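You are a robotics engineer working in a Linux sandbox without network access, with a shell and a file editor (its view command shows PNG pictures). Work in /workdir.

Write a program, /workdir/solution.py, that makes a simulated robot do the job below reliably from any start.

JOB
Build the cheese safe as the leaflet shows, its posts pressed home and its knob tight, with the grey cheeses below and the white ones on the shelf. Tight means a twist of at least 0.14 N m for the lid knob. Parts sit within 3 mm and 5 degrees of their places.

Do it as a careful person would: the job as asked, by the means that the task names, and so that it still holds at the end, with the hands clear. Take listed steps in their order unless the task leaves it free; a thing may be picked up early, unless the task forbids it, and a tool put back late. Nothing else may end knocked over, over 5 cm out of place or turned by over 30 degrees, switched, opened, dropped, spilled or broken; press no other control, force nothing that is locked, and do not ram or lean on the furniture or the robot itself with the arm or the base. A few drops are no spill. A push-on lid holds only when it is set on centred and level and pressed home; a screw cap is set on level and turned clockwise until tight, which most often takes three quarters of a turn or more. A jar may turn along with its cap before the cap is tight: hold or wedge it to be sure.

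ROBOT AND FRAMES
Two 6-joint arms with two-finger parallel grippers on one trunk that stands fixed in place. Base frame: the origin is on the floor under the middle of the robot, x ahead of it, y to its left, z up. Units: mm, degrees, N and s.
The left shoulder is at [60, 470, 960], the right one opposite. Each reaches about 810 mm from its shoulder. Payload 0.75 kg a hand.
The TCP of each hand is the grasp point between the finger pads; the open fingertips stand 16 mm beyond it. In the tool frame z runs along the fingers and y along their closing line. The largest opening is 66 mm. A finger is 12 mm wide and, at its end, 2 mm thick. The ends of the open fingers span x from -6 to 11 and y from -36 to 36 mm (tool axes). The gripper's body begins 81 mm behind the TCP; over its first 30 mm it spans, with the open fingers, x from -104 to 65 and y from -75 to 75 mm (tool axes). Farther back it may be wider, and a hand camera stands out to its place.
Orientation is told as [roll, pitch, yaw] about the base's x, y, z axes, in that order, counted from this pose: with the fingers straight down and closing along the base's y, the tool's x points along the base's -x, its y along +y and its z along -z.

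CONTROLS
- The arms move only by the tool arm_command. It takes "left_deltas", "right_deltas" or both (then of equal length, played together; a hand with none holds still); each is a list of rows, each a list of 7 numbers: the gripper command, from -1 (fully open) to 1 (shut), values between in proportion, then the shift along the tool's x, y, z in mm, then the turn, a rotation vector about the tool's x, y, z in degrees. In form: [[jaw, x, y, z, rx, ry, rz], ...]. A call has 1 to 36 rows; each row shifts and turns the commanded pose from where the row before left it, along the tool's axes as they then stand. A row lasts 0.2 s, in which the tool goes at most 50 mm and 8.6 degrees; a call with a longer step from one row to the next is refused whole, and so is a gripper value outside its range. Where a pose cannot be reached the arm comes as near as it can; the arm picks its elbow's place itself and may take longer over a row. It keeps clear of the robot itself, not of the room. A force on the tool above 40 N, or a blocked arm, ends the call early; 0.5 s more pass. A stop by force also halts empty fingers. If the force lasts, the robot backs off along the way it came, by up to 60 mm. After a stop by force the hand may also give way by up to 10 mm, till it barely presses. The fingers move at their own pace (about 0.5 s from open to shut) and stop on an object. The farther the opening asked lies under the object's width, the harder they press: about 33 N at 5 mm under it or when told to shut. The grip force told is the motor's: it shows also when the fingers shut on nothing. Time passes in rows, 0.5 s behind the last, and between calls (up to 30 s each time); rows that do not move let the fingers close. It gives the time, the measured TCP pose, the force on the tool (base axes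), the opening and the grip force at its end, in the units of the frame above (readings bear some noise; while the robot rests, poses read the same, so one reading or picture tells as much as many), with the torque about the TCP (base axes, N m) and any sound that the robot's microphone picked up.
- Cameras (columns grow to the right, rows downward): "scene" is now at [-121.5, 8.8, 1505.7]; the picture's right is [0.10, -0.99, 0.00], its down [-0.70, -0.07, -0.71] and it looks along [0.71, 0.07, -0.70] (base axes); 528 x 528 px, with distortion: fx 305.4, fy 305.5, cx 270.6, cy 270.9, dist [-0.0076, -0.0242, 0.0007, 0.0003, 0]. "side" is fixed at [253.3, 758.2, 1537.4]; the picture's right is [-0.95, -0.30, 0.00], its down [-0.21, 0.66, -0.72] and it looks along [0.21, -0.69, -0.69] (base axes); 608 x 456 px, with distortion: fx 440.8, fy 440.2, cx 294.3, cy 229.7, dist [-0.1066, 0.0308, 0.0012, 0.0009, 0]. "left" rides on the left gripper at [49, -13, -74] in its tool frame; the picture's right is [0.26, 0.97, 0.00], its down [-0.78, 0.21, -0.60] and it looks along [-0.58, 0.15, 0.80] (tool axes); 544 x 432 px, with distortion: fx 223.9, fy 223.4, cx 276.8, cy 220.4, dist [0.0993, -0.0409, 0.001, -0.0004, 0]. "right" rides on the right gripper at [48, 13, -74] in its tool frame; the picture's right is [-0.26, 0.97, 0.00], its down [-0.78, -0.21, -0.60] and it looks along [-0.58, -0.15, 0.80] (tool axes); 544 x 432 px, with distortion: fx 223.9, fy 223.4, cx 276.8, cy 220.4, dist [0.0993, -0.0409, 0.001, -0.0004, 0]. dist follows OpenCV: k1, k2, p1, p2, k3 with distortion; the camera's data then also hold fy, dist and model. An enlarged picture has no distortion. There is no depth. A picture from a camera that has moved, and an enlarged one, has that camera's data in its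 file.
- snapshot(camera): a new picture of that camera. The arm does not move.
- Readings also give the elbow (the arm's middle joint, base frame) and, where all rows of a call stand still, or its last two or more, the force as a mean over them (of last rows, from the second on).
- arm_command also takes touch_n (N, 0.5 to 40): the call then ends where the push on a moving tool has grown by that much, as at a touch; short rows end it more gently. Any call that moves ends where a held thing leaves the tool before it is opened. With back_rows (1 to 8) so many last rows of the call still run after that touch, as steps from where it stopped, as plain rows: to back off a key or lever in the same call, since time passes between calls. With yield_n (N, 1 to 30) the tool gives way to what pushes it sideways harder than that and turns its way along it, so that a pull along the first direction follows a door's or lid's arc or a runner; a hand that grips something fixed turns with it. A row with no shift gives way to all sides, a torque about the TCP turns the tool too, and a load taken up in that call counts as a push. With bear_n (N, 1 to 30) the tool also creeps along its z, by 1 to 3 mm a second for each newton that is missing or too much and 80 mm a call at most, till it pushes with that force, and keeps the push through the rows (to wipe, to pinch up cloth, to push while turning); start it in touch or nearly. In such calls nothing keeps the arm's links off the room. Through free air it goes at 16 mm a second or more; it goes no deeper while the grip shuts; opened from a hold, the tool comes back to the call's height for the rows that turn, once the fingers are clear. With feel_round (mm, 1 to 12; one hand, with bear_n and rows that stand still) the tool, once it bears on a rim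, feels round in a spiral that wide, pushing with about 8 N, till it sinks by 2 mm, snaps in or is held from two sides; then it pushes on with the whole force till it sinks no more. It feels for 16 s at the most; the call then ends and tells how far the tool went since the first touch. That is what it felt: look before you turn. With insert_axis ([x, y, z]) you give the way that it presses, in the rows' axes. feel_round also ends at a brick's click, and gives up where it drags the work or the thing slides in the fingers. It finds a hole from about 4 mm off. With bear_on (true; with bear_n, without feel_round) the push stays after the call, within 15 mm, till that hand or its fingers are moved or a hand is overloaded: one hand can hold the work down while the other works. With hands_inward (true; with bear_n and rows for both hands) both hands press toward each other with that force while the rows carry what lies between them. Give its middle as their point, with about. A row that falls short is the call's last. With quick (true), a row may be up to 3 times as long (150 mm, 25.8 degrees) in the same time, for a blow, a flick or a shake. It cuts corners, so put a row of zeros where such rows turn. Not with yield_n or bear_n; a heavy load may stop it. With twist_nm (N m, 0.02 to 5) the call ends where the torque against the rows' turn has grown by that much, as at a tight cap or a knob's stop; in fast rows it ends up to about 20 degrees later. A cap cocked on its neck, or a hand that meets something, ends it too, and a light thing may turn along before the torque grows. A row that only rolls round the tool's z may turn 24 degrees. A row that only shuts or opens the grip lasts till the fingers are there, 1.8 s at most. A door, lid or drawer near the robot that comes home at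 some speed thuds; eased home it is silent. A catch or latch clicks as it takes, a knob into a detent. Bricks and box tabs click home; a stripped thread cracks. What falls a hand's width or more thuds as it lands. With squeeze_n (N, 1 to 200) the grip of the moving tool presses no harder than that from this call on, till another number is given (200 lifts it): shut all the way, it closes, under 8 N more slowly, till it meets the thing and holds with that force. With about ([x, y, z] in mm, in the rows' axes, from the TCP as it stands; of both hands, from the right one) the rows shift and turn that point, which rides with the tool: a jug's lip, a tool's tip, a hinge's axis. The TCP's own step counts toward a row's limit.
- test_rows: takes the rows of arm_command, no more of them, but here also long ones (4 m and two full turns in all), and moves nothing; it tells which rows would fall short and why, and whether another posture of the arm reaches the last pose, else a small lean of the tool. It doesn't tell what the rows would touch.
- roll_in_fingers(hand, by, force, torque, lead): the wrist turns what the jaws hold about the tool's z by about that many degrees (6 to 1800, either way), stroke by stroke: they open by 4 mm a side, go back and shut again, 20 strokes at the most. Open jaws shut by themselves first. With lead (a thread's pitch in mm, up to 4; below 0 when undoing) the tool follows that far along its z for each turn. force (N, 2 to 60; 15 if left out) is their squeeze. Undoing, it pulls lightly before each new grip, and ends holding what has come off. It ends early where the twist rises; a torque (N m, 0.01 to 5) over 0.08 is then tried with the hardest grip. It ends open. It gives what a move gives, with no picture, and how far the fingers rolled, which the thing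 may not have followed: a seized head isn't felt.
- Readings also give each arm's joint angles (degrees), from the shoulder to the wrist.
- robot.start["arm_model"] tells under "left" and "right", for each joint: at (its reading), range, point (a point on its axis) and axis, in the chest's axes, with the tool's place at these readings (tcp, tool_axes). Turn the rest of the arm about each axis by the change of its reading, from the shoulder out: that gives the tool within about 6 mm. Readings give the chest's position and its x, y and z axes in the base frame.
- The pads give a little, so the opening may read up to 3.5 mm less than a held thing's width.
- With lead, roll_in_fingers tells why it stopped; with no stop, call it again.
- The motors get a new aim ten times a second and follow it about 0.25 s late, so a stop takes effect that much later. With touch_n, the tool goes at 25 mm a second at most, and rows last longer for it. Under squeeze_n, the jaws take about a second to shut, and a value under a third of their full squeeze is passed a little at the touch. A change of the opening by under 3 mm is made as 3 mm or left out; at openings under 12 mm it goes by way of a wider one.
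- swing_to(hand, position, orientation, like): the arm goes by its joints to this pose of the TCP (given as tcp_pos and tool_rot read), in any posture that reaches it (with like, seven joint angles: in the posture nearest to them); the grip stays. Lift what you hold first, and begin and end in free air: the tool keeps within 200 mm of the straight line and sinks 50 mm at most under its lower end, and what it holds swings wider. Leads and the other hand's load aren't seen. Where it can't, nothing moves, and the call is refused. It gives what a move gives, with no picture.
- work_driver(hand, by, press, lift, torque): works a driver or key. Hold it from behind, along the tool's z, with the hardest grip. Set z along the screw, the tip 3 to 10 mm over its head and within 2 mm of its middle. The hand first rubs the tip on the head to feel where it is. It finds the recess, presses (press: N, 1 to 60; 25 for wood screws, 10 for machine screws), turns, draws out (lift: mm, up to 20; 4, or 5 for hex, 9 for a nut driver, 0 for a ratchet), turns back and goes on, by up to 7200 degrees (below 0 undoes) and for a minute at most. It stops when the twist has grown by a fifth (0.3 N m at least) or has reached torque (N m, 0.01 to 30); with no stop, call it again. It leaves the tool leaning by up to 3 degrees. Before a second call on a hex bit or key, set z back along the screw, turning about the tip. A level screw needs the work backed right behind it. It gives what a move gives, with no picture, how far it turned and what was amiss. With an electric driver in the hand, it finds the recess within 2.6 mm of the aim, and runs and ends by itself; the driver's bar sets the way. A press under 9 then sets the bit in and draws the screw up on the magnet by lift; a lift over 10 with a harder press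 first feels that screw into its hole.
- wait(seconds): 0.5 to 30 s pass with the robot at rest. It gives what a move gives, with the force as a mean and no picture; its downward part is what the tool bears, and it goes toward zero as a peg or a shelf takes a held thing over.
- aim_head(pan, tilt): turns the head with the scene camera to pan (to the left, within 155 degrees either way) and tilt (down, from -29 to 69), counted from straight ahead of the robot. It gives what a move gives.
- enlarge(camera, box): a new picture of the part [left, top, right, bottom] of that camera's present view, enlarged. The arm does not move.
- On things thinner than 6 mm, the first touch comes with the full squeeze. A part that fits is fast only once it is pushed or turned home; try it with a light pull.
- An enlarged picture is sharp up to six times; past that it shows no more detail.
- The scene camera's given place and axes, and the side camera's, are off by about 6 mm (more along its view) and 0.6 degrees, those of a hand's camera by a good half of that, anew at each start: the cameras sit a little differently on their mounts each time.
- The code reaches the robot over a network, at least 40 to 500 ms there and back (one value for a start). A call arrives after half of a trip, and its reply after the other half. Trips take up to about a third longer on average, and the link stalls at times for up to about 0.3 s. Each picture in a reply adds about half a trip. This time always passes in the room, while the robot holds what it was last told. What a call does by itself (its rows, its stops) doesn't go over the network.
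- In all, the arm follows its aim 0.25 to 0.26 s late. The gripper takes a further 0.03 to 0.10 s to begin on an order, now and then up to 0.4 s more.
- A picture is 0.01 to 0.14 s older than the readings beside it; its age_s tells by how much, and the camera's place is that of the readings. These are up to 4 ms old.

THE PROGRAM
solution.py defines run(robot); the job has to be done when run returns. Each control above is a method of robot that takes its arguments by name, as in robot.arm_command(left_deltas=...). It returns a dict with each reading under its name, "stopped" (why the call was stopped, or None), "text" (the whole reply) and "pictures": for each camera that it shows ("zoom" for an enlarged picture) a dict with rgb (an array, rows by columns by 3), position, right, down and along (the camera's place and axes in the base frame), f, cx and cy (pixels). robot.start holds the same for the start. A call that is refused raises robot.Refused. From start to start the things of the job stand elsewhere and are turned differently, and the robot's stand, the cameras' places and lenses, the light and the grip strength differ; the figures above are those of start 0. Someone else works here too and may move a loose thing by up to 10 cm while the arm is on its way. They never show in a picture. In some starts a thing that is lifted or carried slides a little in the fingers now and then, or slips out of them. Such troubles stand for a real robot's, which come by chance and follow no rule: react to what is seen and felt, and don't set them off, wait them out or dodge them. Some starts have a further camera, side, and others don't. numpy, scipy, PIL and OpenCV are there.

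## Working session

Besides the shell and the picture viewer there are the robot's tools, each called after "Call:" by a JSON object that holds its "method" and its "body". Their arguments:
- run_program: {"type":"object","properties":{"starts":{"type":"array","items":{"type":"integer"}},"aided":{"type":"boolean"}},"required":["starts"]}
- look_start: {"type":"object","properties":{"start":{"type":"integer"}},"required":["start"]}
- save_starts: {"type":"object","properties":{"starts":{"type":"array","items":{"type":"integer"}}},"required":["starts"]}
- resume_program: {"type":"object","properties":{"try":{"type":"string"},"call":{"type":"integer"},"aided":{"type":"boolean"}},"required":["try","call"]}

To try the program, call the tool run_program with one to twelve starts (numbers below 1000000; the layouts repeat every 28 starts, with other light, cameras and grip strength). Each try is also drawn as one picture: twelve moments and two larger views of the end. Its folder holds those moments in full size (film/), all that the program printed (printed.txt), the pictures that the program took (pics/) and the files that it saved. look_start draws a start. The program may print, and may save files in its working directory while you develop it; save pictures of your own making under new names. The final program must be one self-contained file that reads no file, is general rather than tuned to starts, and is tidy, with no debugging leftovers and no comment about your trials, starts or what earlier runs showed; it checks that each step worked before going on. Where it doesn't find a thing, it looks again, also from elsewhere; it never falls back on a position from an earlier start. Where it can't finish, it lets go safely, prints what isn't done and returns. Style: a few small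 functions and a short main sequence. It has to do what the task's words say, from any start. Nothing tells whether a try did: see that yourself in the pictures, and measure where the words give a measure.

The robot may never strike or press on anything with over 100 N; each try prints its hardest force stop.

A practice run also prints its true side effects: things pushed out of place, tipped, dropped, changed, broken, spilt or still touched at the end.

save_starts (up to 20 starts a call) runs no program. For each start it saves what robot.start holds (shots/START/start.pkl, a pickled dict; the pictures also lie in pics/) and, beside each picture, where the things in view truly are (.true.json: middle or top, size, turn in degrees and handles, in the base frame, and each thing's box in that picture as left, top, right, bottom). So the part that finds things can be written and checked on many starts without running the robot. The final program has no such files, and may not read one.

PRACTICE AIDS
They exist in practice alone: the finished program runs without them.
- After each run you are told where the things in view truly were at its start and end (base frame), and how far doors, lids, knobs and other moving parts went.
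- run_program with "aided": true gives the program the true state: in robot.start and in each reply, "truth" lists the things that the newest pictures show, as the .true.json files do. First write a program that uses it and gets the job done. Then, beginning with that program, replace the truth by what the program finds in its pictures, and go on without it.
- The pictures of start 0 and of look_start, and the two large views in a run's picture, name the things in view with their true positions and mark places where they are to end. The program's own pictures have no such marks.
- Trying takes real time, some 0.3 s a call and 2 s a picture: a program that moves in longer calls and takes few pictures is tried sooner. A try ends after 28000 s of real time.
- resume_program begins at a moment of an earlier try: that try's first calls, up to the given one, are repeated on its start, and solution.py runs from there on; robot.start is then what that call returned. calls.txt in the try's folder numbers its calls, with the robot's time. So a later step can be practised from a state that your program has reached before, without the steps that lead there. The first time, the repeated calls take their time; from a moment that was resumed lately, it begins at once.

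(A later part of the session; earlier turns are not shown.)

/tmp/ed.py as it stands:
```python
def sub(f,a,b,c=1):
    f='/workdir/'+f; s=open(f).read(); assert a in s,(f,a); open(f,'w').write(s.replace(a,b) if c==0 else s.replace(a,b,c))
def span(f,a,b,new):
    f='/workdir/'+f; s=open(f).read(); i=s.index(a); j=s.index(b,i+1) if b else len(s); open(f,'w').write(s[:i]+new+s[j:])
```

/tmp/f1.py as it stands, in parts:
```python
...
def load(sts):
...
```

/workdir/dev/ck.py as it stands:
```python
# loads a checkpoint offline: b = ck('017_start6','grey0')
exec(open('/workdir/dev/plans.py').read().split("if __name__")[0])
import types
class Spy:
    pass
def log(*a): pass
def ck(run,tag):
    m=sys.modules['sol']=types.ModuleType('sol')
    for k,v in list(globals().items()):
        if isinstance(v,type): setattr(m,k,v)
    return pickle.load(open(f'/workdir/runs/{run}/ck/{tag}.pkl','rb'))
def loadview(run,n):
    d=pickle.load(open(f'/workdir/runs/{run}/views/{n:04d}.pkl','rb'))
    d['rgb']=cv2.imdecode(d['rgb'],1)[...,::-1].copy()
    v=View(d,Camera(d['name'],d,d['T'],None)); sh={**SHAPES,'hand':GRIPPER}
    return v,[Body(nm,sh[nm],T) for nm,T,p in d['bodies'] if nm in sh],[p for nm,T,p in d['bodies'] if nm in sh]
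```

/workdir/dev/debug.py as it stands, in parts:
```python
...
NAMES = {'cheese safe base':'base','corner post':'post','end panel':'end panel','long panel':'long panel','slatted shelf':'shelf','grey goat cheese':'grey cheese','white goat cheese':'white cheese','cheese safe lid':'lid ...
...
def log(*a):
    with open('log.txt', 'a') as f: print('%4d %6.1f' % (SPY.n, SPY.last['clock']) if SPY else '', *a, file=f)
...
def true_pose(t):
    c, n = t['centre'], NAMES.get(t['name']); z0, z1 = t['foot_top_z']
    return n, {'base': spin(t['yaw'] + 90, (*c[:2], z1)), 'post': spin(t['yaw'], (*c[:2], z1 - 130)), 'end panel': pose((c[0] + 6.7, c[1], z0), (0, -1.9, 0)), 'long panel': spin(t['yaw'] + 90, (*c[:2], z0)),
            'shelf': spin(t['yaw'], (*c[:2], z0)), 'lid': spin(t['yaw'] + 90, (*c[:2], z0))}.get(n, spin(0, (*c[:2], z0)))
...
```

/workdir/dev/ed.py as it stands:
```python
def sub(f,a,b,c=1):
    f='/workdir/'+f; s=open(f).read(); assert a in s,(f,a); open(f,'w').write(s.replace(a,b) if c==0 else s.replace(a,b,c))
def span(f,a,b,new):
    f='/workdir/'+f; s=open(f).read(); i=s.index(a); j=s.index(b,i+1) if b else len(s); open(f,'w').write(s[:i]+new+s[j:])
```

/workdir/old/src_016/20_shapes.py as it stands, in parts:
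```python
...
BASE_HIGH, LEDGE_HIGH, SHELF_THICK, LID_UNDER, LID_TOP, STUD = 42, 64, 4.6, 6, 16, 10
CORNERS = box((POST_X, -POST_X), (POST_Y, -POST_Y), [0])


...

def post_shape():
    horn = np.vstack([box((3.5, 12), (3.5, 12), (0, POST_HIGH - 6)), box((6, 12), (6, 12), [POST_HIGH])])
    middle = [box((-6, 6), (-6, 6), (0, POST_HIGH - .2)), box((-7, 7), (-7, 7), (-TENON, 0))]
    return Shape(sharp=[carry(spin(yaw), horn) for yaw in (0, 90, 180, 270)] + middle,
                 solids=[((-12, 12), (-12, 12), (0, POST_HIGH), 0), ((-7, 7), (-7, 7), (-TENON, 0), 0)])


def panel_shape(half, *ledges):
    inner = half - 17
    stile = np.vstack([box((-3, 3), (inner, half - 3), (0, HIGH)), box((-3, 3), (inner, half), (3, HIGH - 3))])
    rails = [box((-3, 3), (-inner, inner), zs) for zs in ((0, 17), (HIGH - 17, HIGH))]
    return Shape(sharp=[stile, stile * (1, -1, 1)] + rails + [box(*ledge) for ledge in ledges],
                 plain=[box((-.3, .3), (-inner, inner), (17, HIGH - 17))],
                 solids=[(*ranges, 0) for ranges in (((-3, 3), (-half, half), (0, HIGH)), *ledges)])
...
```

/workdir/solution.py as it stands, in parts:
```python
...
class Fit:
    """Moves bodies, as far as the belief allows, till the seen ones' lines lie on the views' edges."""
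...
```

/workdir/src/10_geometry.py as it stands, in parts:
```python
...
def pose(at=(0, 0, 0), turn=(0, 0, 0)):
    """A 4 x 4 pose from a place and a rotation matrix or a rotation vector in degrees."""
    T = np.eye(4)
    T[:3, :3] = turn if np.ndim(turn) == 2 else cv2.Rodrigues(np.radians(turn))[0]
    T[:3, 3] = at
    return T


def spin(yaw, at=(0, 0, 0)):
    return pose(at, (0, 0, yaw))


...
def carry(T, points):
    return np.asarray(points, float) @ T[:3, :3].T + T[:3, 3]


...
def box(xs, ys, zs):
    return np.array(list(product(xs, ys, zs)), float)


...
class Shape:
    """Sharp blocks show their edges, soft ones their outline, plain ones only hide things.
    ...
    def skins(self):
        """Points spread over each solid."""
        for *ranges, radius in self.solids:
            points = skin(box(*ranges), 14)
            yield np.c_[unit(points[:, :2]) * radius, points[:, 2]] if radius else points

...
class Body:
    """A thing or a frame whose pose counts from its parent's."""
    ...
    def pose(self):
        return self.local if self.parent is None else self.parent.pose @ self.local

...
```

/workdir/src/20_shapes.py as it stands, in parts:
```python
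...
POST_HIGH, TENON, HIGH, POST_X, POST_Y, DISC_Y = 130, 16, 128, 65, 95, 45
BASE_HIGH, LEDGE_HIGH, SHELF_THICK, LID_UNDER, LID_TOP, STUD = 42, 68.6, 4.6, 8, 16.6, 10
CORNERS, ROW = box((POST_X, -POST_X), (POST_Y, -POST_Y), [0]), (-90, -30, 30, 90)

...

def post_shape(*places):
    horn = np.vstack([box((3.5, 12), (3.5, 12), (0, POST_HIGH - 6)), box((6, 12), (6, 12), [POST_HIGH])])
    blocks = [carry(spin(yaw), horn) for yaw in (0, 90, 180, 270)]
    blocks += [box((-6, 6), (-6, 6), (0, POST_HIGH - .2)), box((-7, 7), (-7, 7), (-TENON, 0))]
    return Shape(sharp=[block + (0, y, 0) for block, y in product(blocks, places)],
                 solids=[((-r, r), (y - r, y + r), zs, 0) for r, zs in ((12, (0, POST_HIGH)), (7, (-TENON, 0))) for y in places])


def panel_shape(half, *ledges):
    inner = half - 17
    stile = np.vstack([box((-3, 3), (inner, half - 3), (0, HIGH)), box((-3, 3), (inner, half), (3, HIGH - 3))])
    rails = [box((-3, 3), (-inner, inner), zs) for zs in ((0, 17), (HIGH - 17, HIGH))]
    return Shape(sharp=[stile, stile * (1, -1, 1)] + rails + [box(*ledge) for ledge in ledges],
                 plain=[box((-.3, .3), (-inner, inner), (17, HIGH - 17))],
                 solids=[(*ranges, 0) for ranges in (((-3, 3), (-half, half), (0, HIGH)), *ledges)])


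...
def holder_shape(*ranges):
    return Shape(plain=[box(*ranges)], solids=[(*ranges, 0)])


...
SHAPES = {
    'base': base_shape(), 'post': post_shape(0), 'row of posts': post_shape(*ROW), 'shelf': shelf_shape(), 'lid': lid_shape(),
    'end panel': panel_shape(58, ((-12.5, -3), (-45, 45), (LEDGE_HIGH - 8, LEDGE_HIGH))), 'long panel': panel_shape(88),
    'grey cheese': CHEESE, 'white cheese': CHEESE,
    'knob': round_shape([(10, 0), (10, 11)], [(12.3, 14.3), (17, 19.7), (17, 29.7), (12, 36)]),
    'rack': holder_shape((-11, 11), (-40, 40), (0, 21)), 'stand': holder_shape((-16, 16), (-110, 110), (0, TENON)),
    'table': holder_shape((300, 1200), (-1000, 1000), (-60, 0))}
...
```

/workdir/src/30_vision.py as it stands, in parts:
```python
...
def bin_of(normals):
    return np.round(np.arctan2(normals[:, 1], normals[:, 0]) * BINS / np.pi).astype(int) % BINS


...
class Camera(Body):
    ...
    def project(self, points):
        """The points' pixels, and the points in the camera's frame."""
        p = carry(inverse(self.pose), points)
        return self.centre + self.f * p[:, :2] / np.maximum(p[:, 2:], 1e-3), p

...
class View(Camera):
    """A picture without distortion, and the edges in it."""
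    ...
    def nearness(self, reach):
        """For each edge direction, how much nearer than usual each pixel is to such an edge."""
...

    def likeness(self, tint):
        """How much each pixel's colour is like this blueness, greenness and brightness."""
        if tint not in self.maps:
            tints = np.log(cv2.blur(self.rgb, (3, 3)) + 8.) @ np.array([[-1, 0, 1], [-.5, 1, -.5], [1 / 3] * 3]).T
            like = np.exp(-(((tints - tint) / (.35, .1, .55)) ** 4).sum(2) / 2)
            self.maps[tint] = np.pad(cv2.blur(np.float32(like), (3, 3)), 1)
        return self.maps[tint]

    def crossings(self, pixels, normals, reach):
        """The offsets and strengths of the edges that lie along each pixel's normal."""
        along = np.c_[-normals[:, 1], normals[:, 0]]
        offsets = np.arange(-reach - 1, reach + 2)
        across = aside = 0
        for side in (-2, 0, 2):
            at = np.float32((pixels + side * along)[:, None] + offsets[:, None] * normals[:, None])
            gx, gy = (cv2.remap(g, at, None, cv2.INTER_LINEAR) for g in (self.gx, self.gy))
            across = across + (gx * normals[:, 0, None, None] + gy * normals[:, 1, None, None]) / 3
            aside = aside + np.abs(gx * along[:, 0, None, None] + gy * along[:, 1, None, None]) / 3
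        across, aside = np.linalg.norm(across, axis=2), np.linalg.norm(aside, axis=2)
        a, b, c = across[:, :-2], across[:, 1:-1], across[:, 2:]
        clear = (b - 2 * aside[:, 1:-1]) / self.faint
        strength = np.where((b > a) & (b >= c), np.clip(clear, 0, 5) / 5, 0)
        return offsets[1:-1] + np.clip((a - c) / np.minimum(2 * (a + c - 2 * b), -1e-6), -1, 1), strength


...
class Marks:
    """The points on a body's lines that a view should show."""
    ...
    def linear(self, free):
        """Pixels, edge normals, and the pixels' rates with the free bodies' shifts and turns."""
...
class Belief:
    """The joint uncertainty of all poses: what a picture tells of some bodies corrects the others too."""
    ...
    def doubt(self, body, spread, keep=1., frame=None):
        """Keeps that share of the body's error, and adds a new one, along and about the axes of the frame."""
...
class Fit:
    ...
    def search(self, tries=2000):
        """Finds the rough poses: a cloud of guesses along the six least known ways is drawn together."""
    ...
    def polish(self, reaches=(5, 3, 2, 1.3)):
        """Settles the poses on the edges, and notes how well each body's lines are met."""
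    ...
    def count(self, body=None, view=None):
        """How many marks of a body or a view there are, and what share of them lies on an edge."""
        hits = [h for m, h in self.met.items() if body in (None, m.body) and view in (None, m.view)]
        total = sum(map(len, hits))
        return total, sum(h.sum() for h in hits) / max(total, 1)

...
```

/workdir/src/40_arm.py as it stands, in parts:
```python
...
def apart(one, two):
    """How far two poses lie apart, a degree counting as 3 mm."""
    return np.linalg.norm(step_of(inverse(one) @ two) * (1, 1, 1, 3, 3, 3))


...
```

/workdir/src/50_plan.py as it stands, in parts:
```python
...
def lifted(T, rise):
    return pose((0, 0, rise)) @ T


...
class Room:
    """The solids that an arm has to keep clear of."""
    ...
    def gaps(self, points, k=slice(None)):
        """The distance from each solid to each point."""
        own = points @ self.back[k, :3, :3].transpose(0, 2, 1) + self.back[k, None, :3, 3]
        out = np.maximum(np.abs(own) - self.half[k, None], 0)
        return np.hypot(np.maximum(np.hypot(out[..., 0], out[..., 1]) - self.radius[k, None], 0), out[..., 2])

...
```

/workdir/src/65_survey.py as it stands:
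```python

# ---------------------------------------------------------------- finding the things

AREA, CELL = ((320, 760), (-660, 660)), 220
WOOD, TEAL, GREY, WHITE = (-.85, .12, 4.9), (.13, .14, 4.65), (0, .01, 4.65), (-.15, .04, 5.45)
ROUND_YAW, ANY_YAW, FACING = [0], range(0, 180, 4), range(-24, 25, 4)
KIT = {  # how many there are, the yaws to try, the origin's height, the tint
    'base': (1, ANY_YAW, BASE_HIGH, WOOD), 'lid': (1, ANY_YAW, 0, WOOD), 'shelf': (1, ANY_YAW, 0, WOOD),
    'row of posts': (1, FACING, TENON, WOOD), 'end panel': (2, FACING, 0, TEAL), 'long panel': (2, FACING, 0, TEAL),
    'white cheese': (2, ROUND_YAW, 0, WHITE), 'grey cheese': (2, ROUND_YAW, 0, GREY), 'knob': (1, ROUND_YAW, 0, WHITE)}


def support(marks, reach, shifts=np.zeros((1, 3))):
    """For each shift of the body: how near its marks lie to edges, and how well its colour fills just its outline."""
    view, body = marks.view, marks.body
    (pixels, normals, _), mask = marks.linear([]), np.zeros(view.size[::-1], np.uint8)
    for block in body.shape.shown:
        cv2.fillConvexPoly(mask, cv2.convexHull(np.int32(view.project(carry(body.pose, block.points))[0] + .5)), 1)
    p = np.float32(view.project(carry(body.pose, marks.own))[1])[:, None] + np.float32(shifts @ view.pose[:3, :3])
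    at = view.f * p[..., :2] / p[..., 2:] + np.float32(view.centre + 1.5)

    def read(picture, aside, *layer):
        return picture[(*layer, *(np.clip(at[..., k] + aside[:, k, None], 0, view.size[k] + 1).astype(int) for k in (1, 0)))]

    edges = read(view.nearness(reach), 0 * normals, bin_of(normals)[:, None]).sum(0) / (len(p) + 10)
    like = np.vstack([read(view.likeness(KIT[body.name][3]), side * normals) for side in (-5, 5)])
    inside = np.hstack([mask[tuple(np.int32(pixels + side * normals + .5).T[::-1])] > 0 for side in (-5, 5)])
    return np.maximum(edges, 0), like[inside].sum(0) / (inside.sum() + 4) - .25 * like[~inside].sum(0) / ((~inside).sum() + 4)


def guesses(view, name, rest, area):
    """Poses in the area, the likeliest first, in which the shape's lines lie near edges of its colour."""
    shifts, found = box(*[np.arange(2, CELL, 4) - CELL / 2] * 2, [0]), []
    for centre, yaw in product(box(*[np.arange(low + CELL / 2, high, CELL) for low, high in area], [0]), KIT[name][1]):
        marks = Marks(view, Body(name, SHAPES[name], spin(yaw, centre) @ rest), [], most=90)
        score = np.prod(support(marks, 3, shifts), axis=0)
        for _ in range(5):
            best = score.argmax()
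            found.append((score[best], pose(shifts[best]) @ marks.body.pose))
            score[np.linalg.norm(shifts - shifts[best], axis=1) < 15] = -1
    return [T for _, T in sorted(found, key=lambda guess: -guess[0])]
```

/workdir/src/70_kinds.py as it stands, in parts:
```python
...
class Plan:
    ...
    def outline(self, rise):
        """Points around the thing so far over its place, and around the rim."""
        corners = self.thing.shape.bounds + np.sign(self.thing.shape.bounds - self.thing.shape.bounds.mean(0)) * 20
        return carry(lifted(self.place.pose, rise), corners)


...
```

View /tmp/m.png

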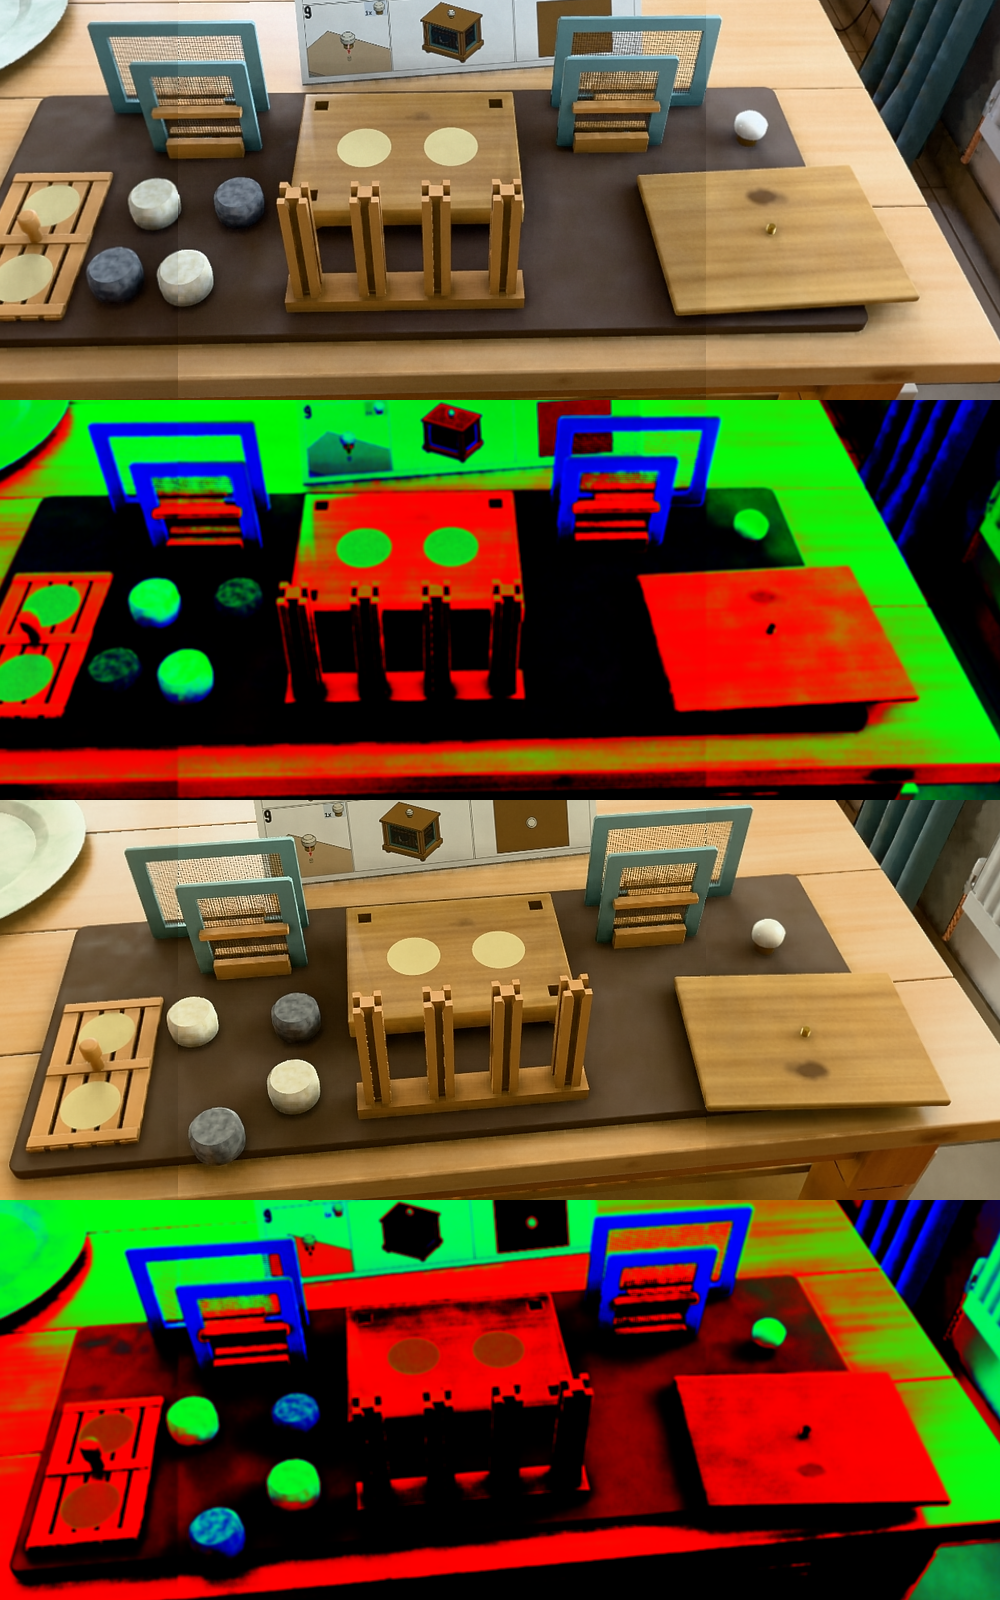

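```bash
cd /workdir; cat > /tmp/e.py <<'E'
exec(open('/workdir/dev/ed.py').read())
span('src/30_vision.py','    def likeness(','    def crossings(','''    def likeness(self, colour):
        """How well each pixel lies within these ranges of blueness, greenness and brightness."""
        if colour not in self.maps:
            tints = np.log(cv2.blur(self.rgb, (3, 3)) + 8.) @ np.array([[-1, 0, 1], [-.5, 1, -.5], [1 / 3] * 3]).T
            miss = (tints - np.clip(tints, *np.transpose(colour))) / (.15, .04, .2)
            self.maps[colour] = np.pad(cv2.blur(np.float32(np.exp(-(miss ** 2).sum(2) / 2)), (3, 3)), 1)
        return self.maps[colour]

''')
span('src/65_survey.py','WOOD, TEAL','ROUND_YAW,','''WOOD, TEAL = ((-2, -.6), (.05, .3), (3.9, 5.4)), ((-.1, .5), (.09, .25), (3.9, 5.3))
GREY, WHITE = ((-.2, .3), (-.03, .06), (4, 4.9)), ((-.35, .1), (-.02, .1), (5.1, 6))
''')
E
python3 /tmp/e.py; export OMP_NUM_THREADS=1; (python3 /tmp/t.py 0 > /tmp/a.txt &  python3 /tmp/t.py 1 > /tmp/b.txt; wait); cat /tmp/a.txt /tmp/b.txt | grep -v "knob\|shelf\|lid"
```

```text
/workdir/pano/016_start0_start.pkl
  base 9+1s 0.52x0.59/184#20* 0.25x0.78/220#2
  row of posts 7+3s 0.46x0.57/220#6*
  end panel 3+1s 0.41x0.54/150#27* 0.39x0.55/143#16* 0.29x0.67/144#26
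  long panel 3+1s 0.50x0.94/113#8* 0.46x0.95/121#15* 0.48x0.91/115#17*
  white cheese 0+1s 0.50x0.76/26#1* 0.52x0.66/32#2* 0.21x0.70/16#9
  grey cheese 0+1s 0.34x0.84/30#1* 0.30x0.70/26#2* 0.17x0.66/27#4
/workdir/pano/016_start22_start.pkl
  base 10+1s 0.47x0.61/179#1* 0.26x0.76/220#15
  row of posts 8+4s 0.19x0.39/220#13 0.10x0.56/220#26
  end panel 3+1s 0.37x0.53/139#2* 0.36x0.50/154#16* 0.28x0.61/147#3
  long panel 3+1s 0.49x0.86/112#11* 0.51x0.81/115#2* 0.41x0.50/99#20
  white cheese 0+1s 0.51x0.67/30#1* 0.52x0.53/29#2* 0.19x0.72/27#3
  grey cheese 0+1s 0.45x0.68/31#6* 0.35x0.62/28#3* 0.13x0.36/32#9
/workdir/pano/016_start3_start.pkl
  base 10+1s 0.50x0.52/186#1* 0.26x0.82/220#12
  row of posts 7+4s 0.46x0.55/220#12* 0.09x0.46/220#30
  end panel 3+1s 0.39x0.56/146#4* 0.32x0.68/141#6 0.32x0.66/144#2
  long panel 3+1s 0.50x0.88/108#28* 0.47x0.76/160#30* 0.45x0.76/160#2*
  white cheese 0+1s 0.52x0.59/31#1* 0.50x0.61/27#2* 0.22x0.70/21#3
  grey cheese 0+1s 0.41x0.74/29#1* 0.40x0.59/32#25* 0.17x0.74/24#3
/workdir/pano/016_start1_start.pkl
  base 9+1s 0.49x0.60/184#1* 0.27x0.76/220#23
  row of posts 7+3s 0.43x0.48/220#4* 0.09x0.64/220#24
  end panel 3+1s 0.40x0.55/159#6* 0.32x0.67/155#3 0.35x0.56/146#20*
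  long panel 3+1s 0.42x0.74/143#12* 0.39x0.74/144#18* 0.31x0.38/141#11*
  white cheese 0+1s 0.51x0.64/27#1* 0.53x0.53/28#2* 0.24x0.56/17#6
  grey cheese 0+1s 0.45x0.79/32#1* 0.38x0.66/26#2* 0.15x0.67/29#17
/workdir/pano/016_start2_start.pkl
  base 10+1s 0.48x0.55/189#1* 0.30x0.74/220#30
  row of posts 8+4s 0.45x0.44/220#8*
  end panel 3+1s 0.39x0.60/147#1* 0.41x0.55/152#2* 0.28x0.62/141#4
  long panel 3+1s 0.55x0.90/105#7* 0.51x0.92/100#18* 0.45x0.91/108#9*
  white cheese 0+1s 0.53x0.77/28#1* 0.49x0.74/28#2* 0.39x0.46/30#3
  grey cheese 0+1s 0.40x0.54/30#13* 0.30x0.61/26#15* 0.24x0.24/36#7
/workdir/pano/016_start4_start.pkl
  base 10+1s 0.50x0.66/173#21* 0.28x0.75/206#2
  row of posts 7+3s 0.21x0.47/220#1 0.09x0.51/220#14
  end panel 3+1s 0.27x0.69/138#17 0.28x0.66/126#2 0.32x0.55/140#23*
  long panel 3+1s 0.42x0.69/137#14* 0.23x0.49/153#18 0.24x0.45/155#12
  white cheese 0+1s 0.52x0.60/28#1* 0.54x0.54/30#22* 0.17x0.69/34#3
  grey cheese 0+1s 0.42x0.71/31#1* 0.29x0.61/26#5* 0.15x0.57/33#8
```

```bash
cd /workdir; cat > /tmp/e.py <<'E'
exec(open('/workdir/dev/ed.py').read())
span('src/20_shapes.py','def post_shape','def panel_shape','''def post_shape():
    horn = np.vstack([box((3.5, 12), (3.5, 12), (0, POST_HIGH - 6)), box((6, 12), (6, 12), [POST_HIGH])])
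    middle = [box((-6, 6), (-6, 6), (0, POST_HIGH - .2)), box((-7, 7), (-7, 7), (-TENON, 0))]
    return Shape(sharp=[carry(spin(yaw), horn) for yaw in (0, 90, 180, 270)] + middle,
                 solids=[((-12, 12), (-12, 12), (0, POST_HIGH), 0), ((-7, 7), (-7, 7), (-TENON, 0), 0)])


def row_shape():
    posts = [((-12, 12), (y - 12, y + 12), (0, POST_HIGH)) for y in ROW]
    return Shape(soft=[box(*ranges) for ranges in posts], solids=[(*ranges, 0) for ranges in posts])


''')
sub('src/20_shapes.py',"'post': post_shape(0), 'row of posts': post_shape(*ROW),","'post': post_shape(), 'row of posts': row_shape(),")
open('/workdir/src/65_survey.py','w').write('''
# ---------------------------------------------------------------- finding the things

AREA, CELL, WORK_TOPS, MAT = ((320, 760), (-660, 660)), 220, (780, 730, 830), 13
WOOD, TEAL = ((-2, -.6), (.05, .3), (3.9, 5.4)), ((-.1, .5), (.09, .25), (3.9, 5.3))
GREY, WHITE = ((-.2, .3), (-.03, .06), (4, 4.9)), ((-.35, .1), (-.02, .1), (5.1, 6))
COLOURS = {'long panel': TEAL, 'end panel': TEAL, 'white cheese': WHITE, 'grey cheese': GREY, 'knob': WHITE}
FACING = [spin(yaw) for yaw in range(-24, 25, 4)]
FLAT = [spin(yaw) for yaw in range(0, 180, 4)]
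STANCES = {'base': FLAT, 'lid': FLAT, 'shelf': FLAT, 'row of posts': FACING, 'long panel': FACING, 'end panel': FACING}
KIT = ['lid', 'shelf', 'row of posts'] + ['long panel', 'end panel', 'white cheese', 'grey cheese'] * 2 + ['knob']


def silhouette(view, bodies):
    mask = np.zeros(view.size[::-1], np.uint8)
    for body in bodies:
        for block in body.shape.shown:
            pixels, p = view.project(carry(body.pose, block.points))
            if p[:, 2].min() > 15:
                cv2.fillConvexPoly(mask, cv2.convexHull(np.int32(pixels + .5)), 1)
    return mask > 0


def support(marks, like, reach, shifts=np.zeros((1, 3))):
    """For each shift of the body, how near its marks lie to edges and how well its colour fills its outline."""
    view, body = marks.view, marks.body
    (pixels, normals, _), mask = marks.linear([]), silhouette(view, [body])
    p = np.float32(view.project(carry(body.pose, marks.own))[1])[:, None] + np.float32(shifts @ view.pose[:3, :3])
    at = view.f * p[..., :2] / np.maximum(p[..., 2:], 1) + np.float32(view.centre + 1.5)

    def read(picture, aside, *layer):
        return picture[(*layer, *(np.clip(at[..., k] + aside[:, k, None], 0, view.size[k] + 1).astype(int) for k in (1, 0)))]

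    edges = read(view.nearness(reach), 0 * normals, bin_of(normals)[:, None]).sum(0) / (len(p) + 10)
    beside = np.vstack([read(like, side * normals) for side in (-5, 5)])
    inside = np.hstack([mask[tuple(np.int32(pixels + side * normals + .5).T[::-1])] for side in (-5, 5)])
    return edges * (beside[inside].sum(0) / (inside.sum() + 4) - .25 * beside[~inside].sum(0) / ((~inside).sum() + 4) + .3)


def guesses(view, shape, like, stances, area):
    """Poses in the area, the likeliest first."""
    shifts, found = box(*[np.arange(2, CELL, 4) - CELL / 2] * 2, [0]), []
    for centre, stance in product(box(*[np.arange(low + CELL / 2, high, CELL) for low, high in area], [0]), stances):
        marks = Marks(view, Body('guess', shape, pose(centre) @ stance), [], most=90)
        score = support(marks, like, 3, shifts)
        for _ in range(5):
            best = score.argmax()
            found.append((score[best], pose(shifts[best]) @ marks.body.pose))
            score[np.linalg.norm(shifts - shifts[best], axis=1) < 15] = -1
    return [T for _, T in sorted(found, key=lambda guess: -guess[0])]


def find(view, name, stances, area, known):
    """The best pose for a thing of that name that the view shows besides the known bodies, and its score."""
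    shape, colour, room = SHAPES[name], COLOURS.get(name, WOOD), Room(known)
    like = view.likeness(colour) * np.pad(~silhouette(view, [b for b in known if COLOURS.get(b.name, WOOD) == colour]), 1)
    core, tried, best = np.vstack(list(shape.skins())), [], (0, None)
    for T in guesses(view, shape, like, stances, area):
        if all(apart(T, other) > 14 for other in tried) and (room.gaps(carry(lifted(T, 3), core)).min(0) == 0).mean() < .05:
            body, belief = Body(name, shape, T), Belief()
            belief.doubt(body, (4, 4, 3, 1, 1, 4))
            Fit([view], [body], known, belief).search(600).polish()
            best = max(best, (support(Marks(view, body, known), like, 2)[0], body.pose), key=lambda found: found[0])
            tried.append(T)
        if len(tried) >= 30:
            break
    return best
''')
E
python3 /tmp/e.py; cat > /tmp/t.py <<'E'
exec(open('/workdir/dev/ck.py').read())
def loadpano(f):
    d=pickle.load(open(f,'rb')); d['rgb']=cv2.imdecode(d['rgb'],1)[...,::-1].copy()
    return View(d,Camera('scene',d,d['T'],None)),d
for f in sorted(glob.glob('/workdir/pano/*start.pkl'))[int(sys.argv[1])::2]:
    v,d=loadpano(f); things=[Body('table',SHAPES['table'],pose((0,0,700)))]; out=[]; t=time.time()
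    for name in ['base']+KIT+['knob','grey cheese','long panel','end panel','lid']:
        z={'base':42,'row of posts':16}.get(name,0)
        tr=[true_pose(x)[1] for x in d['truth'] if NAMES.get(x['name'],'')==name.replace('row of posts','post')]
        if 'row' in name: tr=[np.mean(tr,0)]
        s,T=find(v,name,[lifted(S,780+z) for S in STANCES.get(name,[pose()])],AREA,things)
        e=min(((T-U)[:3,3] for U in tr),key=np.linalg.norm)
        if name=='base': e0=e
        out.append('%s %.2f%s'%(name[:3],s,'' if np.linalg.norm(e-e0)<18 else ' BAD%d'%np.linalg.norm(e-e0)))
        things.append(Body(name,SHAPES[name],T))
    print(f[-18:-10],e0.round(),'%.0fs'%(time.time()-t),', '.join(out))
E
export OMP_NUM_THREADS=1; (python3 /tmp/t.py 0 > /tmp/a.txt &  python3 /tmp/t.py 1 > /tmp/b.txt; wait); cat /tmp/a.txt /tmp/b.txt; python3 -c "
import pickle
print({tuple(pickle.load(open(f'/workdir/shots/{s}/start.pkl','rb'))['chest position']) for s in range(28)})"
```

```text
6_start0 [  8.  -2. -12.] 75s bas 0.46, lid 0.60, she 0.53, row 0.35, lon 0.44, end 0.34, whi 0.53, gre 0.38, lon 0.58, end 0.32, whi 0.50, gre 0.30, kno 0.41, kno 0.18 BAD326, gre 0.17 BAD875, lon 0.15 BAD456, end 0.16 BAD467, lid 0.42 BAD790
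_start22 [12. -5.  3.] 77s bas 0.43, lid 0.63, she 0.58, row 0.20 BAD43, lon 0.44, end 0.29, whi 0.50, gre 0.44, lon 0.40, end 0.26, whi 0.43, gre 0.29, kno 0.36, kno 0.11 BAD104, gre 0.08 BAD746, lon 0.18 BAD186, end 0.18 BAD125, lid 0.44 BAD879
6_start3 [22.  7.  4.] 75s bas 0.42, lid 0.62, she 0.59, row 0.36, lon 0.49, end 0.33, whi 0.46, gre 0.43, lon 0.65, end 0.29, whi 0.45, gre 0.34 BAD19, kno 0.45, kno 0.18 BAD748, gre 0.20 BAD592, lon 0.16 BAD58, end 0.16 BAD450, lid 0.37 BAD904
6_start6 [2. 3. 1.] 74s bas 0.40, lid 0.69, she 0.59, row 0.28, lon 0.45, end 0.33, whi 0.48, gre 0.39, lon 0.58, end 0.30, whi 0.46, gre 0.29, kno 0.36, kno 0.18 BAD299, gre 0.26 BAD341, lon 0.16 BAD37, end 0.18 BAD417, lid 0.35 BAD928
6_start1 [-0. -2. -2.] 73s bas 0.44, lid 0.65, she 0.58, row 0.24, lon 0.44, end 0.34, whi 0.48, gre 0.49, lon 0.59, end 0.29, whi 0.44, gre 0.30, kno 0.34, kno 0.18 BAD72, gre 0.15 BAD885, lon 0.15 BAD381, end 0.22 BAD431, lid 0.46 BAD832
6_start2 [-9.  0.  3.] 77s bas 0.41, lid 0.61, she 0.55, row 0.26, lon 0.49, end 0.36, whi 0.57, gre 0.31, lon 0.62, end 0.35, whi 0.52, gre 0.28, kno 0.34, kno 0.16 BAD253, gre 0.13 BAD851, lon 0.15 BAD39, end 0.14 BAD124, lid 0.43 BAD849
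6_start4 [ 2. -3.  2.] 76s bas 0.48, lid 0.61, she 0.56, row 0.15 BAD308, lon 0.42, end 0.34 BAD74, whi 0.47, gre 0.42, lon 0.22 BAD18, end 0.26, whi 0.45, gre 0.25, kno 0.32, kno 0.18 BAD273, gre 0.12 BAD853, lon 0.13 BAD307, end 0.18, lid 0.42 BAD274
6_start7 [-6.  1. -1.] 75s bas 0.49, lid 0.58, she 0.58, row 0.15 BAD27, lon 0.45 BAD19, end 0.28, whi 0.43, gre 0.42, lon 0.53, end 0.27, whi 0.41, gre 0.30, kno 0.39, kno 0.15 BAD796, gre 0.16 BAD439, lon 0.13 BAD311, end 0.16 BAD411, lid 0.49 BAD320
{(0.0, -0.0, 960.2), (0.1, -0.1, 959.9), (-0.0, -0.0, 959.8), (0.2, 0.0, 960.0), (-0.0, 0.0, 959.9), (-0.1, -0.0, 960.1), (-0.0, 0.1, 960.1), (-0.0, -0.2, 960.1), (-0.1, 0.0, 960.2), (0.2, 0.1, 960.0), (-0.0, 0.1, 959.9), (0.2, 0.0, 959.9), (-0.1, 0.1, 960.0), (-0.1, 0.1, 960.1), (-0.1, 0.1, 960.2), (-0.1, -0.2, 960.1), (0.1, 0.1, 959.9), (-0.1, 0.1, 959.9), (-0.1, -0.2, 959.9), (0.0, -0.1, 960.2), (-0.1, -0.1, 960.0), (-0.3, 0.0, 960.3), (-0.1, -0.1, 959.8), (0.0, -0.0, 960.1)}
```

```bash
cd /workdir; cat > /tmp/v.py <<'E'
exec(open('/tmp/t.py').read().split('for f in sorted')[0])
ims=[]
for st in (4,7):
    v,d=loadpano(f'/workdir/pano/016_start{st}_start.pkl')
    tr=[true_pose(x)[1] for x in d['truth'] if NAMES.get(x['name'],'')=='post']; print([ (x['centre'],x['yaw'],x['tilt']) for x in d['truth'] if NAMES.get(x['name'],'')=='post'])
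    b=Body('r',SHAPES['row of posts'],pose(np.mean(tr,0)[:3,3])); bel=Belief(); bel.doubt(b,(6,6,6,1,1,2)); f=Fit([v],[b],[],bel).search().polish(); m=Marks(v,b,[])
    print(f.count(),f.shift,support(m,v.likeness(WOOD),2),support(m,v.likeness(WOOD),3))
    px=v.project(carry(b.pose,m.own))[0]; c=px.mean(0).astype(int)
    cut=lambda im: cv2.resize(im[c[1]-90:c[1]+90,c[0]-140:c[0]+140],None,fx=2.6,fy=2.6,interpolation=cv2.INTER_CUBIC)
    im=cut(v.rgb[...,::-1].copy())
    for p in px: cv2.circle(im,tuple(np.int32((p-c+(140,90)+.5)*2.6)),2,(255,0,0),-1)
    e=np.uint8(255*(np.min(v.maps[0],0)==0)); ims.append(np.hstack([im,cut(np.dstack([e,e,np.uint8(v.likeness(WOOD)[1:-1,1:-1]*200)]))]))
cv2.imwrite('/tmp/m.png',np.vstack(ims))
E
python3 /tmp/v.py
```

```text
[([405.0, 120.0, 857.0], 180.0, 0), ([405.0, 60.0, 857.0], 180.0, 0), ([405.0, 0.0, 857.0], 180.0, 0), ([405.0, -60.0, 857.0], 180.0, 0)]
(160, np.float64(0.70625)) [-3.03 -3.94 -8.19 -0.67 -0.29  2.17] [0.13] [0.14]
[([405.0, 120.0, 857.0], 180.0, 0), ([405.0, 60.0, 857.0], 180.0, 0), ([405.0, 0.0, 857.0], 180.0, 0), ([405.0, -60.0, 857.0], 180.0, 0)]
(170, np.float64(0.7411764705882353)) [-18.35   1.08  -5.7   -0.13   4.02  -0.7 ] [0.15] [0.15]
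```

View /tmp/m.png

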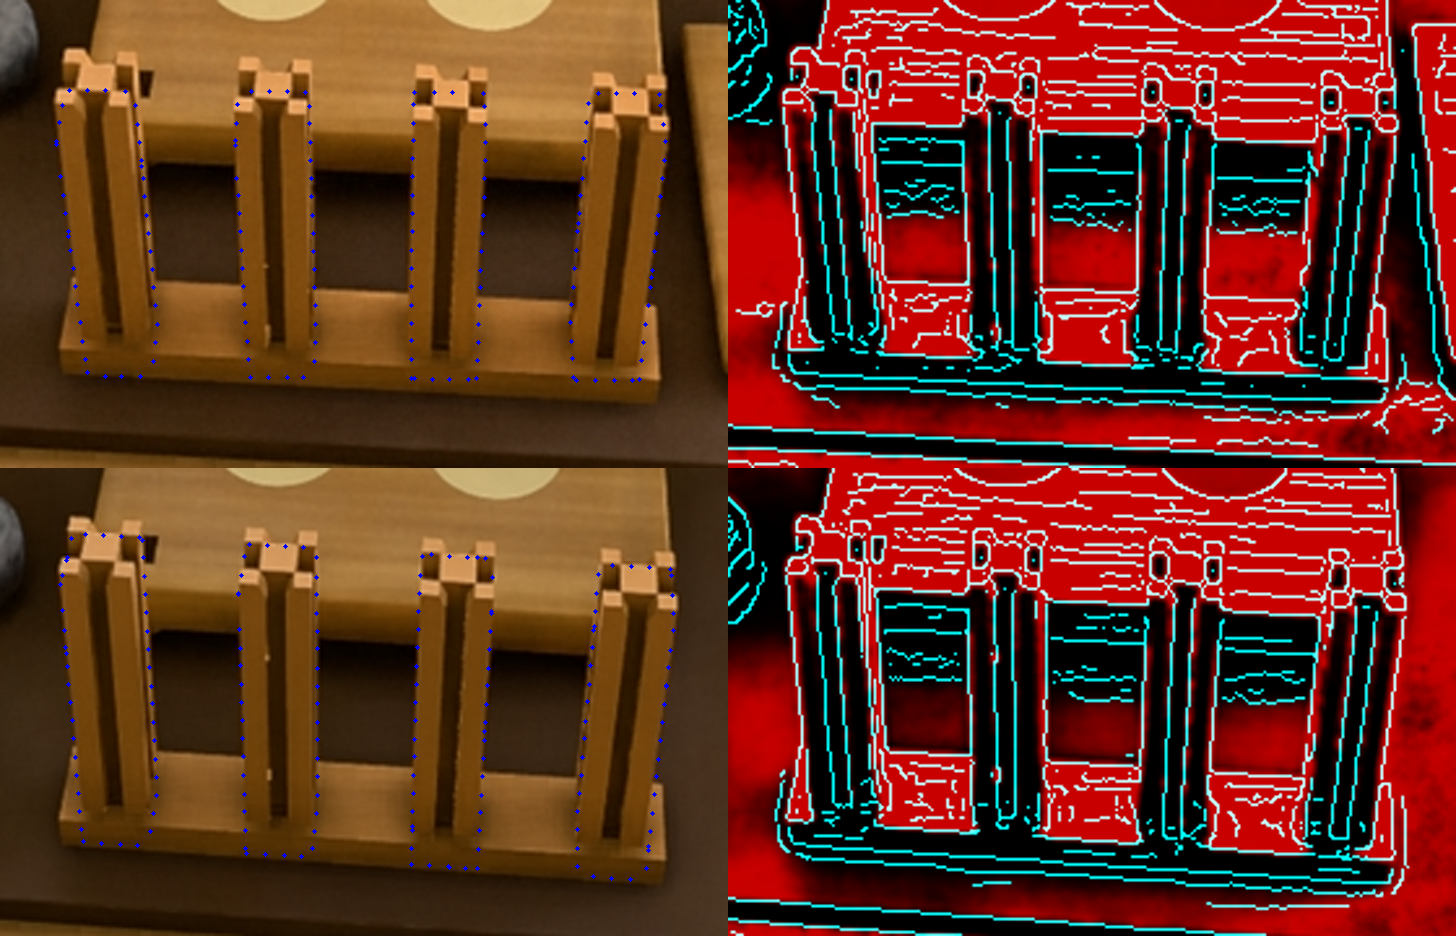

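```bash
cd /workdir; cat > /tmp/c.py <<'E'
exec(open('/workdir/dev/ck.py').read())
import collections
R=collections.defaultdict(list); S=collections.defaultdict(list)
for run in sorted(glob.glob('/workdir/runs/01[67]_start*')):
  fs=sorted(glob.glob(run+'/views/*.pkl'))
  for f in fs[:2]:
    v,bodies,par=loadview(run.split('/')[-1],int(f[-8:-4])); lab=cv2.cvtColor(np.float32(v.rgb/255),cv2.COLOR_RGB2Lab)
    for b in bodies:
        if b.shape.shown:
            m=cv2.erode(np.uint8(silhouette(v,[b])),np.ones((5,5)))>0
            m&=~silhouette(v,[x for x in bodies if x is not b])
            if m.sum()>150: R[b.name,v.name=='scene'].append(np.percentile(lab[m],[25,75],axis=0))
    if v.name=='scene':
        st=[b for b in bodies if b.name=='stand'][0]
        px=v.project(carry(st.pose,box((-35,-40),range(-100,100,20),[0])))[0].astype(int); R['mat',True].append(np.percentile(lab[px[:,1],px[:,0]],[25,75],axis=0))
        if '017' in run:
          for hx,hy in product((14,15,16,17,18,20),(108,110,112,114,116,118)):
            b=Body('s',Shape(sharp=[box((-hx,hx),(-hy,hy),(0,16))]),st.pose); m=Marks(v,b,[x for x in bodies if x.name=='post'])
            px,n,_=m.linear([]); S[hx,hy].append(v.nearness(1)[bin_of(n),np.int32(px[:,1]+1.5),np.int32(px[:,0]+1.5)].mean())
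for k,c in sorted(R.items()):
    c=np.array(c); print(k,len(c),*['%s %.0f %.0f %.0f %.0f |'%(n,c[:,0,i].min(),np.median(c[:,0,i]),np.median(c[:,1,i]),c[:,1,i].max()) for i,n in enumerate('Lab')])
print(sorted([(round(float(np.mean(s)),2),k) for k,s in S.items()])[-6:])
E
python3 /tmp/c.py
```

```text
('base', False) 16 L 43 59 66 80 | a 7 9 12 14 | b 30 34 40 46 |
('base', True) 16 L 44 56 62 81 | a 6 11 13 18 | b 28 37 41 53 |
('end panel', False) 16 L 27 38 52 67 | a -13 -10 12 16 | b -2 2 37 46 |
('end panel', True) 32 L 22 32 43 64 | a -13 -11 11 18 | b -6 2 32 46 |
('grey cheese', False) 32 L 8 44 49 68 | a -2 -1 -0 2 | b -6 -1 0 9 |
('grey cheese', True) 32 L 11 28 51 70 | a -3 -1 1 2 | b -8 1 2 9 |
('knob', True) 16 L 39 56 96 100 | a -3 -1 4 6 | b -4 5 13 23 |
('lid', False) 12 L 48 64 68 82 | a 6 9 10 12 | b 19 28 32 39 |
('lid', True) 16 L 46 59 67 85 | a 6 10 12 17 | b 33 40 42 52 |
('long panel', False) 6 L 20 22 50 80 | a -13 -12 -1 5 | b -4 1 14 25 |
('long panel', True) 32 L 26 39 47 93 | a -14 -12 -9 2 | b -8 1 5 12 |
('mat', True) 16 L 13 19 23 35 | a 4 6 8 10 | b 8 16 17 24 |
('post', False) 64 L 22 32 59 81 | a 9 13 16 21 | b 28 35 42 49 |
('post', True) 64 L 13 21 40 61 | a 10 13 16 25 | b 20 28 41 56 |
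('shelf', False) 16 L 11 33 74 83 | a -1 -1 15 18 | b -4 2 41 49 |
('shelf', True) 16 L 35 64 73 86 | a 5 8 15 19 | b 27 36 42 48 |
('white cheese', False) 32 L 66 86 89 98 | a -5 -2 -2 2 | b 9 13 15 25 |
('white cheese', True) 32 L 47 62 87 99 | a -6 -3 0 3 | b 4 15 17 25 |
[(0.43, (16, 112)), (0.43, (16, 116)), (0.43, (17, 110)), (0.44, (16, 114)), (0.45, (16, 108)), (0.5, (16, 110))]
```

```bash
cd /workdir; cat > /tmp/e.py <<'E'
exec(open('/workdir/dev/ed.py').read())
span('src/20_shapes.py','def post_shape','def panel_shape','''def post_blocks():
    horn = np.vstack([box((3.5, 12), (3.5, 12), (0, POST_HIGH - 6)), box((6, 12), (6, 12), [POST_HIGH])])
    return [carry(spin(yaw), horn) for yaw in (0, 90, 180, 270)] + [box((-6, 6), (-6, 6), (0, POST_HIGH - .2))]


def post_shape():
    tenon = (-7, 7), (-7, 7), (-TENON, 0)
    return Shape(sharp=post_blocks() + [box(*tenon)], solids=[((-12, 12), (-12, 12), (0, POST_HIGH), 0), (*tenon, 0)])


def row_shape():
    return Shape(sharp=[block + (0, y, TENON) for block, y in product(post_blocks(), ROW)] + [box(*STAND)],
                 solids=[(*STAND[:2], (0, TENON + POST_HIGH), 0)])


''')
sub('src/20_shapes.py',"holder_shape((-16, 16), (-110, 110), (0, TENON))","holder_shape(*STAND)")
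sub('src/20_shapes.py',"CORNERS, ROW = box((POST_X, -POST_X), (POST_Y, -POST_Y), [0]), (-90, -30, 30, 90)","CORNERS = box((POST_X, -POST_X), (POST_Y, -POST_Y), [0])\nSTAND, ROW = ((-16, 16), (-110, 110), (0, TENON)), (-90, -30, 30, 90)")
span('src/30_vision.py','    def likeness(','    def crossings(','''    def likeness(self, colour):
        """How well each pixel lies within these ranges of L, a and b."""
        lab = cv2.cvtColor(cv2.blur(np.float32(self.rgb / 255), (3, 3)), cv2.COLOR_RGB2Lab)
        miss = (lab - np.clip(lab, *np.transpose(colour))) / (8, 2.5, 4)
        return cv2.blur(np.float32(np.exp(-(miss ** 2).sum(2) / 2)), (3, 3))

''')
span('src/65_survey.py','WOOD, TEAL','COLOURS','''WOOD, TEAL = ((15, 90), (4, 26), (27, 65)), ((20, 78), (-22, -7), (-10, 10))
GREY, WHITE = ((18, 64), (-3, 2), (-9, 8)), ((66, 100), (-6, 4), (-4, 24))
''')
sub('src/65_survey.py',"like = view.likeness(colour) * np.pad(~silhouette(view, [b for b in known if COLOURS.get(b.name, WOOD) == colour]), 1)","like = np.pad(view.likeness(colour) * ~silhouette(view, [b for b in known if COLOURS.get(b.name, WOOD) == colour]), 1)")
sub('../tmp/t.py',"z={'base':42,'row of posts':16}","z={'base':42}")
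sub('../tmp/t.py',"tr=[np.mean(tr,0)]","tr=[lifted(np.mean(tr,0),-16)]")
E
python3 /tmp/e.py; export OMP_NUM_THREADS=1; (python3 /tmp/t.py 0 > /tmp/a.txt &  python3 /tmp/t.py 1 > /tmp/b.txt; wait); cat /tmp/a.txt /tmp/b.txt
```

```text
6_start0 [  7.  -2. -10.] 84s bas 0.50, lid 0.67, she 0.58, row 0.48, lon 0.44, end 0.34, whi 0.51, gre 0.39, lon 0.59, end 0.32, whi 0.48, gre 0.33, kno 0.41, kno 0.18 BAD325, gre 0.17 BAD875, lon 0.14, end 0.19 BAD438, lid 0.55 BAD338
_start22 [12. -5.  3.] 81s bas 0.44, lid 0.63, she 0.61, row 0.44, lon 0.47, end 0.30, whi 0.49, gre 0.48, lon 0.44, end 0.27, whi 0.42, gre 0.35, kno 0.35, kno 0.10 BAD1017, gre 0.11 BAD525, lon 0.11 BAD41, end 0.18 BAD365, lid 0.47 BAD893
6_start3 [23.  7.  2.] 77s bas 0.45, lid 0.61, she 0.58, row 0.46, lon 0.51, end 0.34, whi 0.43, gre 0.43, lon 0.67, end 0.29, whi 0.42, gre 0.37, kno 0.45, kno 0.12 BAD266, gre 0.16 BAD244, lon 0.13 BAD52, end 0.15 BAD450, lid 0.42 BAD902
6_start6 [-2.  4.  5.] 78s bas 0.44, lid 0.63, she 0.61, row 0.42, lon 0.46 BAD19, end 0.34, whi 0.46, gre 0.42, lon 0.60, end 0.32, whi 0.44, gre 0.34, kno 0.38, kno 0.17 BAD300, gre 0.23 BAD341, lon 0.14, end 0.17 BAD419, lid 0.47 BAD918
6_start1 [-3. -2.  1.] 82s bas 0.49, lid 0.66, she 0.62, row 0.44, lon 0.45, end 0.35, whi 0.46, gre 0.50, lon 0.59, end 0.29, whi 0.42, gre 0.39, kno 0.33, kno 0.12 BAD497, gre 0.17 BAD885, lon 0.14 BAD431, end 0.12 BAD419, lid 0.47 BAD832
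6_start2 [-9.  0.  3.] 82s bas 0.47, lid 0.64, she 0.57, row 0.44, lon 0.51, end 0.36, whi 0.55, gre 0.38, lon 0.63, end 0.36, whi 0.52, gre 0.35, kno 0.35, kno 0.16 BAD253, gre 0.11 BAD758, lon 0.13 BAD373, end 0.14 BAD437, lid 0.47 BAD849
6_start4 [ 0. -4.  3.] 78s bas 0.54, lid 0.63, she 0.64, row 0.41, lon 0.45, end 0.32, whi 0.45, gre 0.46, lon 0.61, end 0.27, whi 0.44, gre 0.30, kno 0.32, kno 0.17 BAD274, gre 0.12 BAD853, lon 0.14 BAD357, end 0.12 BAD419, lid 0.44 BAD796
6_start7 [-6.  1. -1.] 77s bas 0.52, lid 0.68, she 0.62, row 0.43, lon 0.46 BAD19, end 0.28, whi 0.42, gre 0.44, lon 0.56, end 0.28, whi 0.39, gre 0.26, kno 0.38, kno 0.11 BAD977, gre 0.17 BAD439, lon 0.15, end 0.17 BAD411, lid 0.52 BAD320
```

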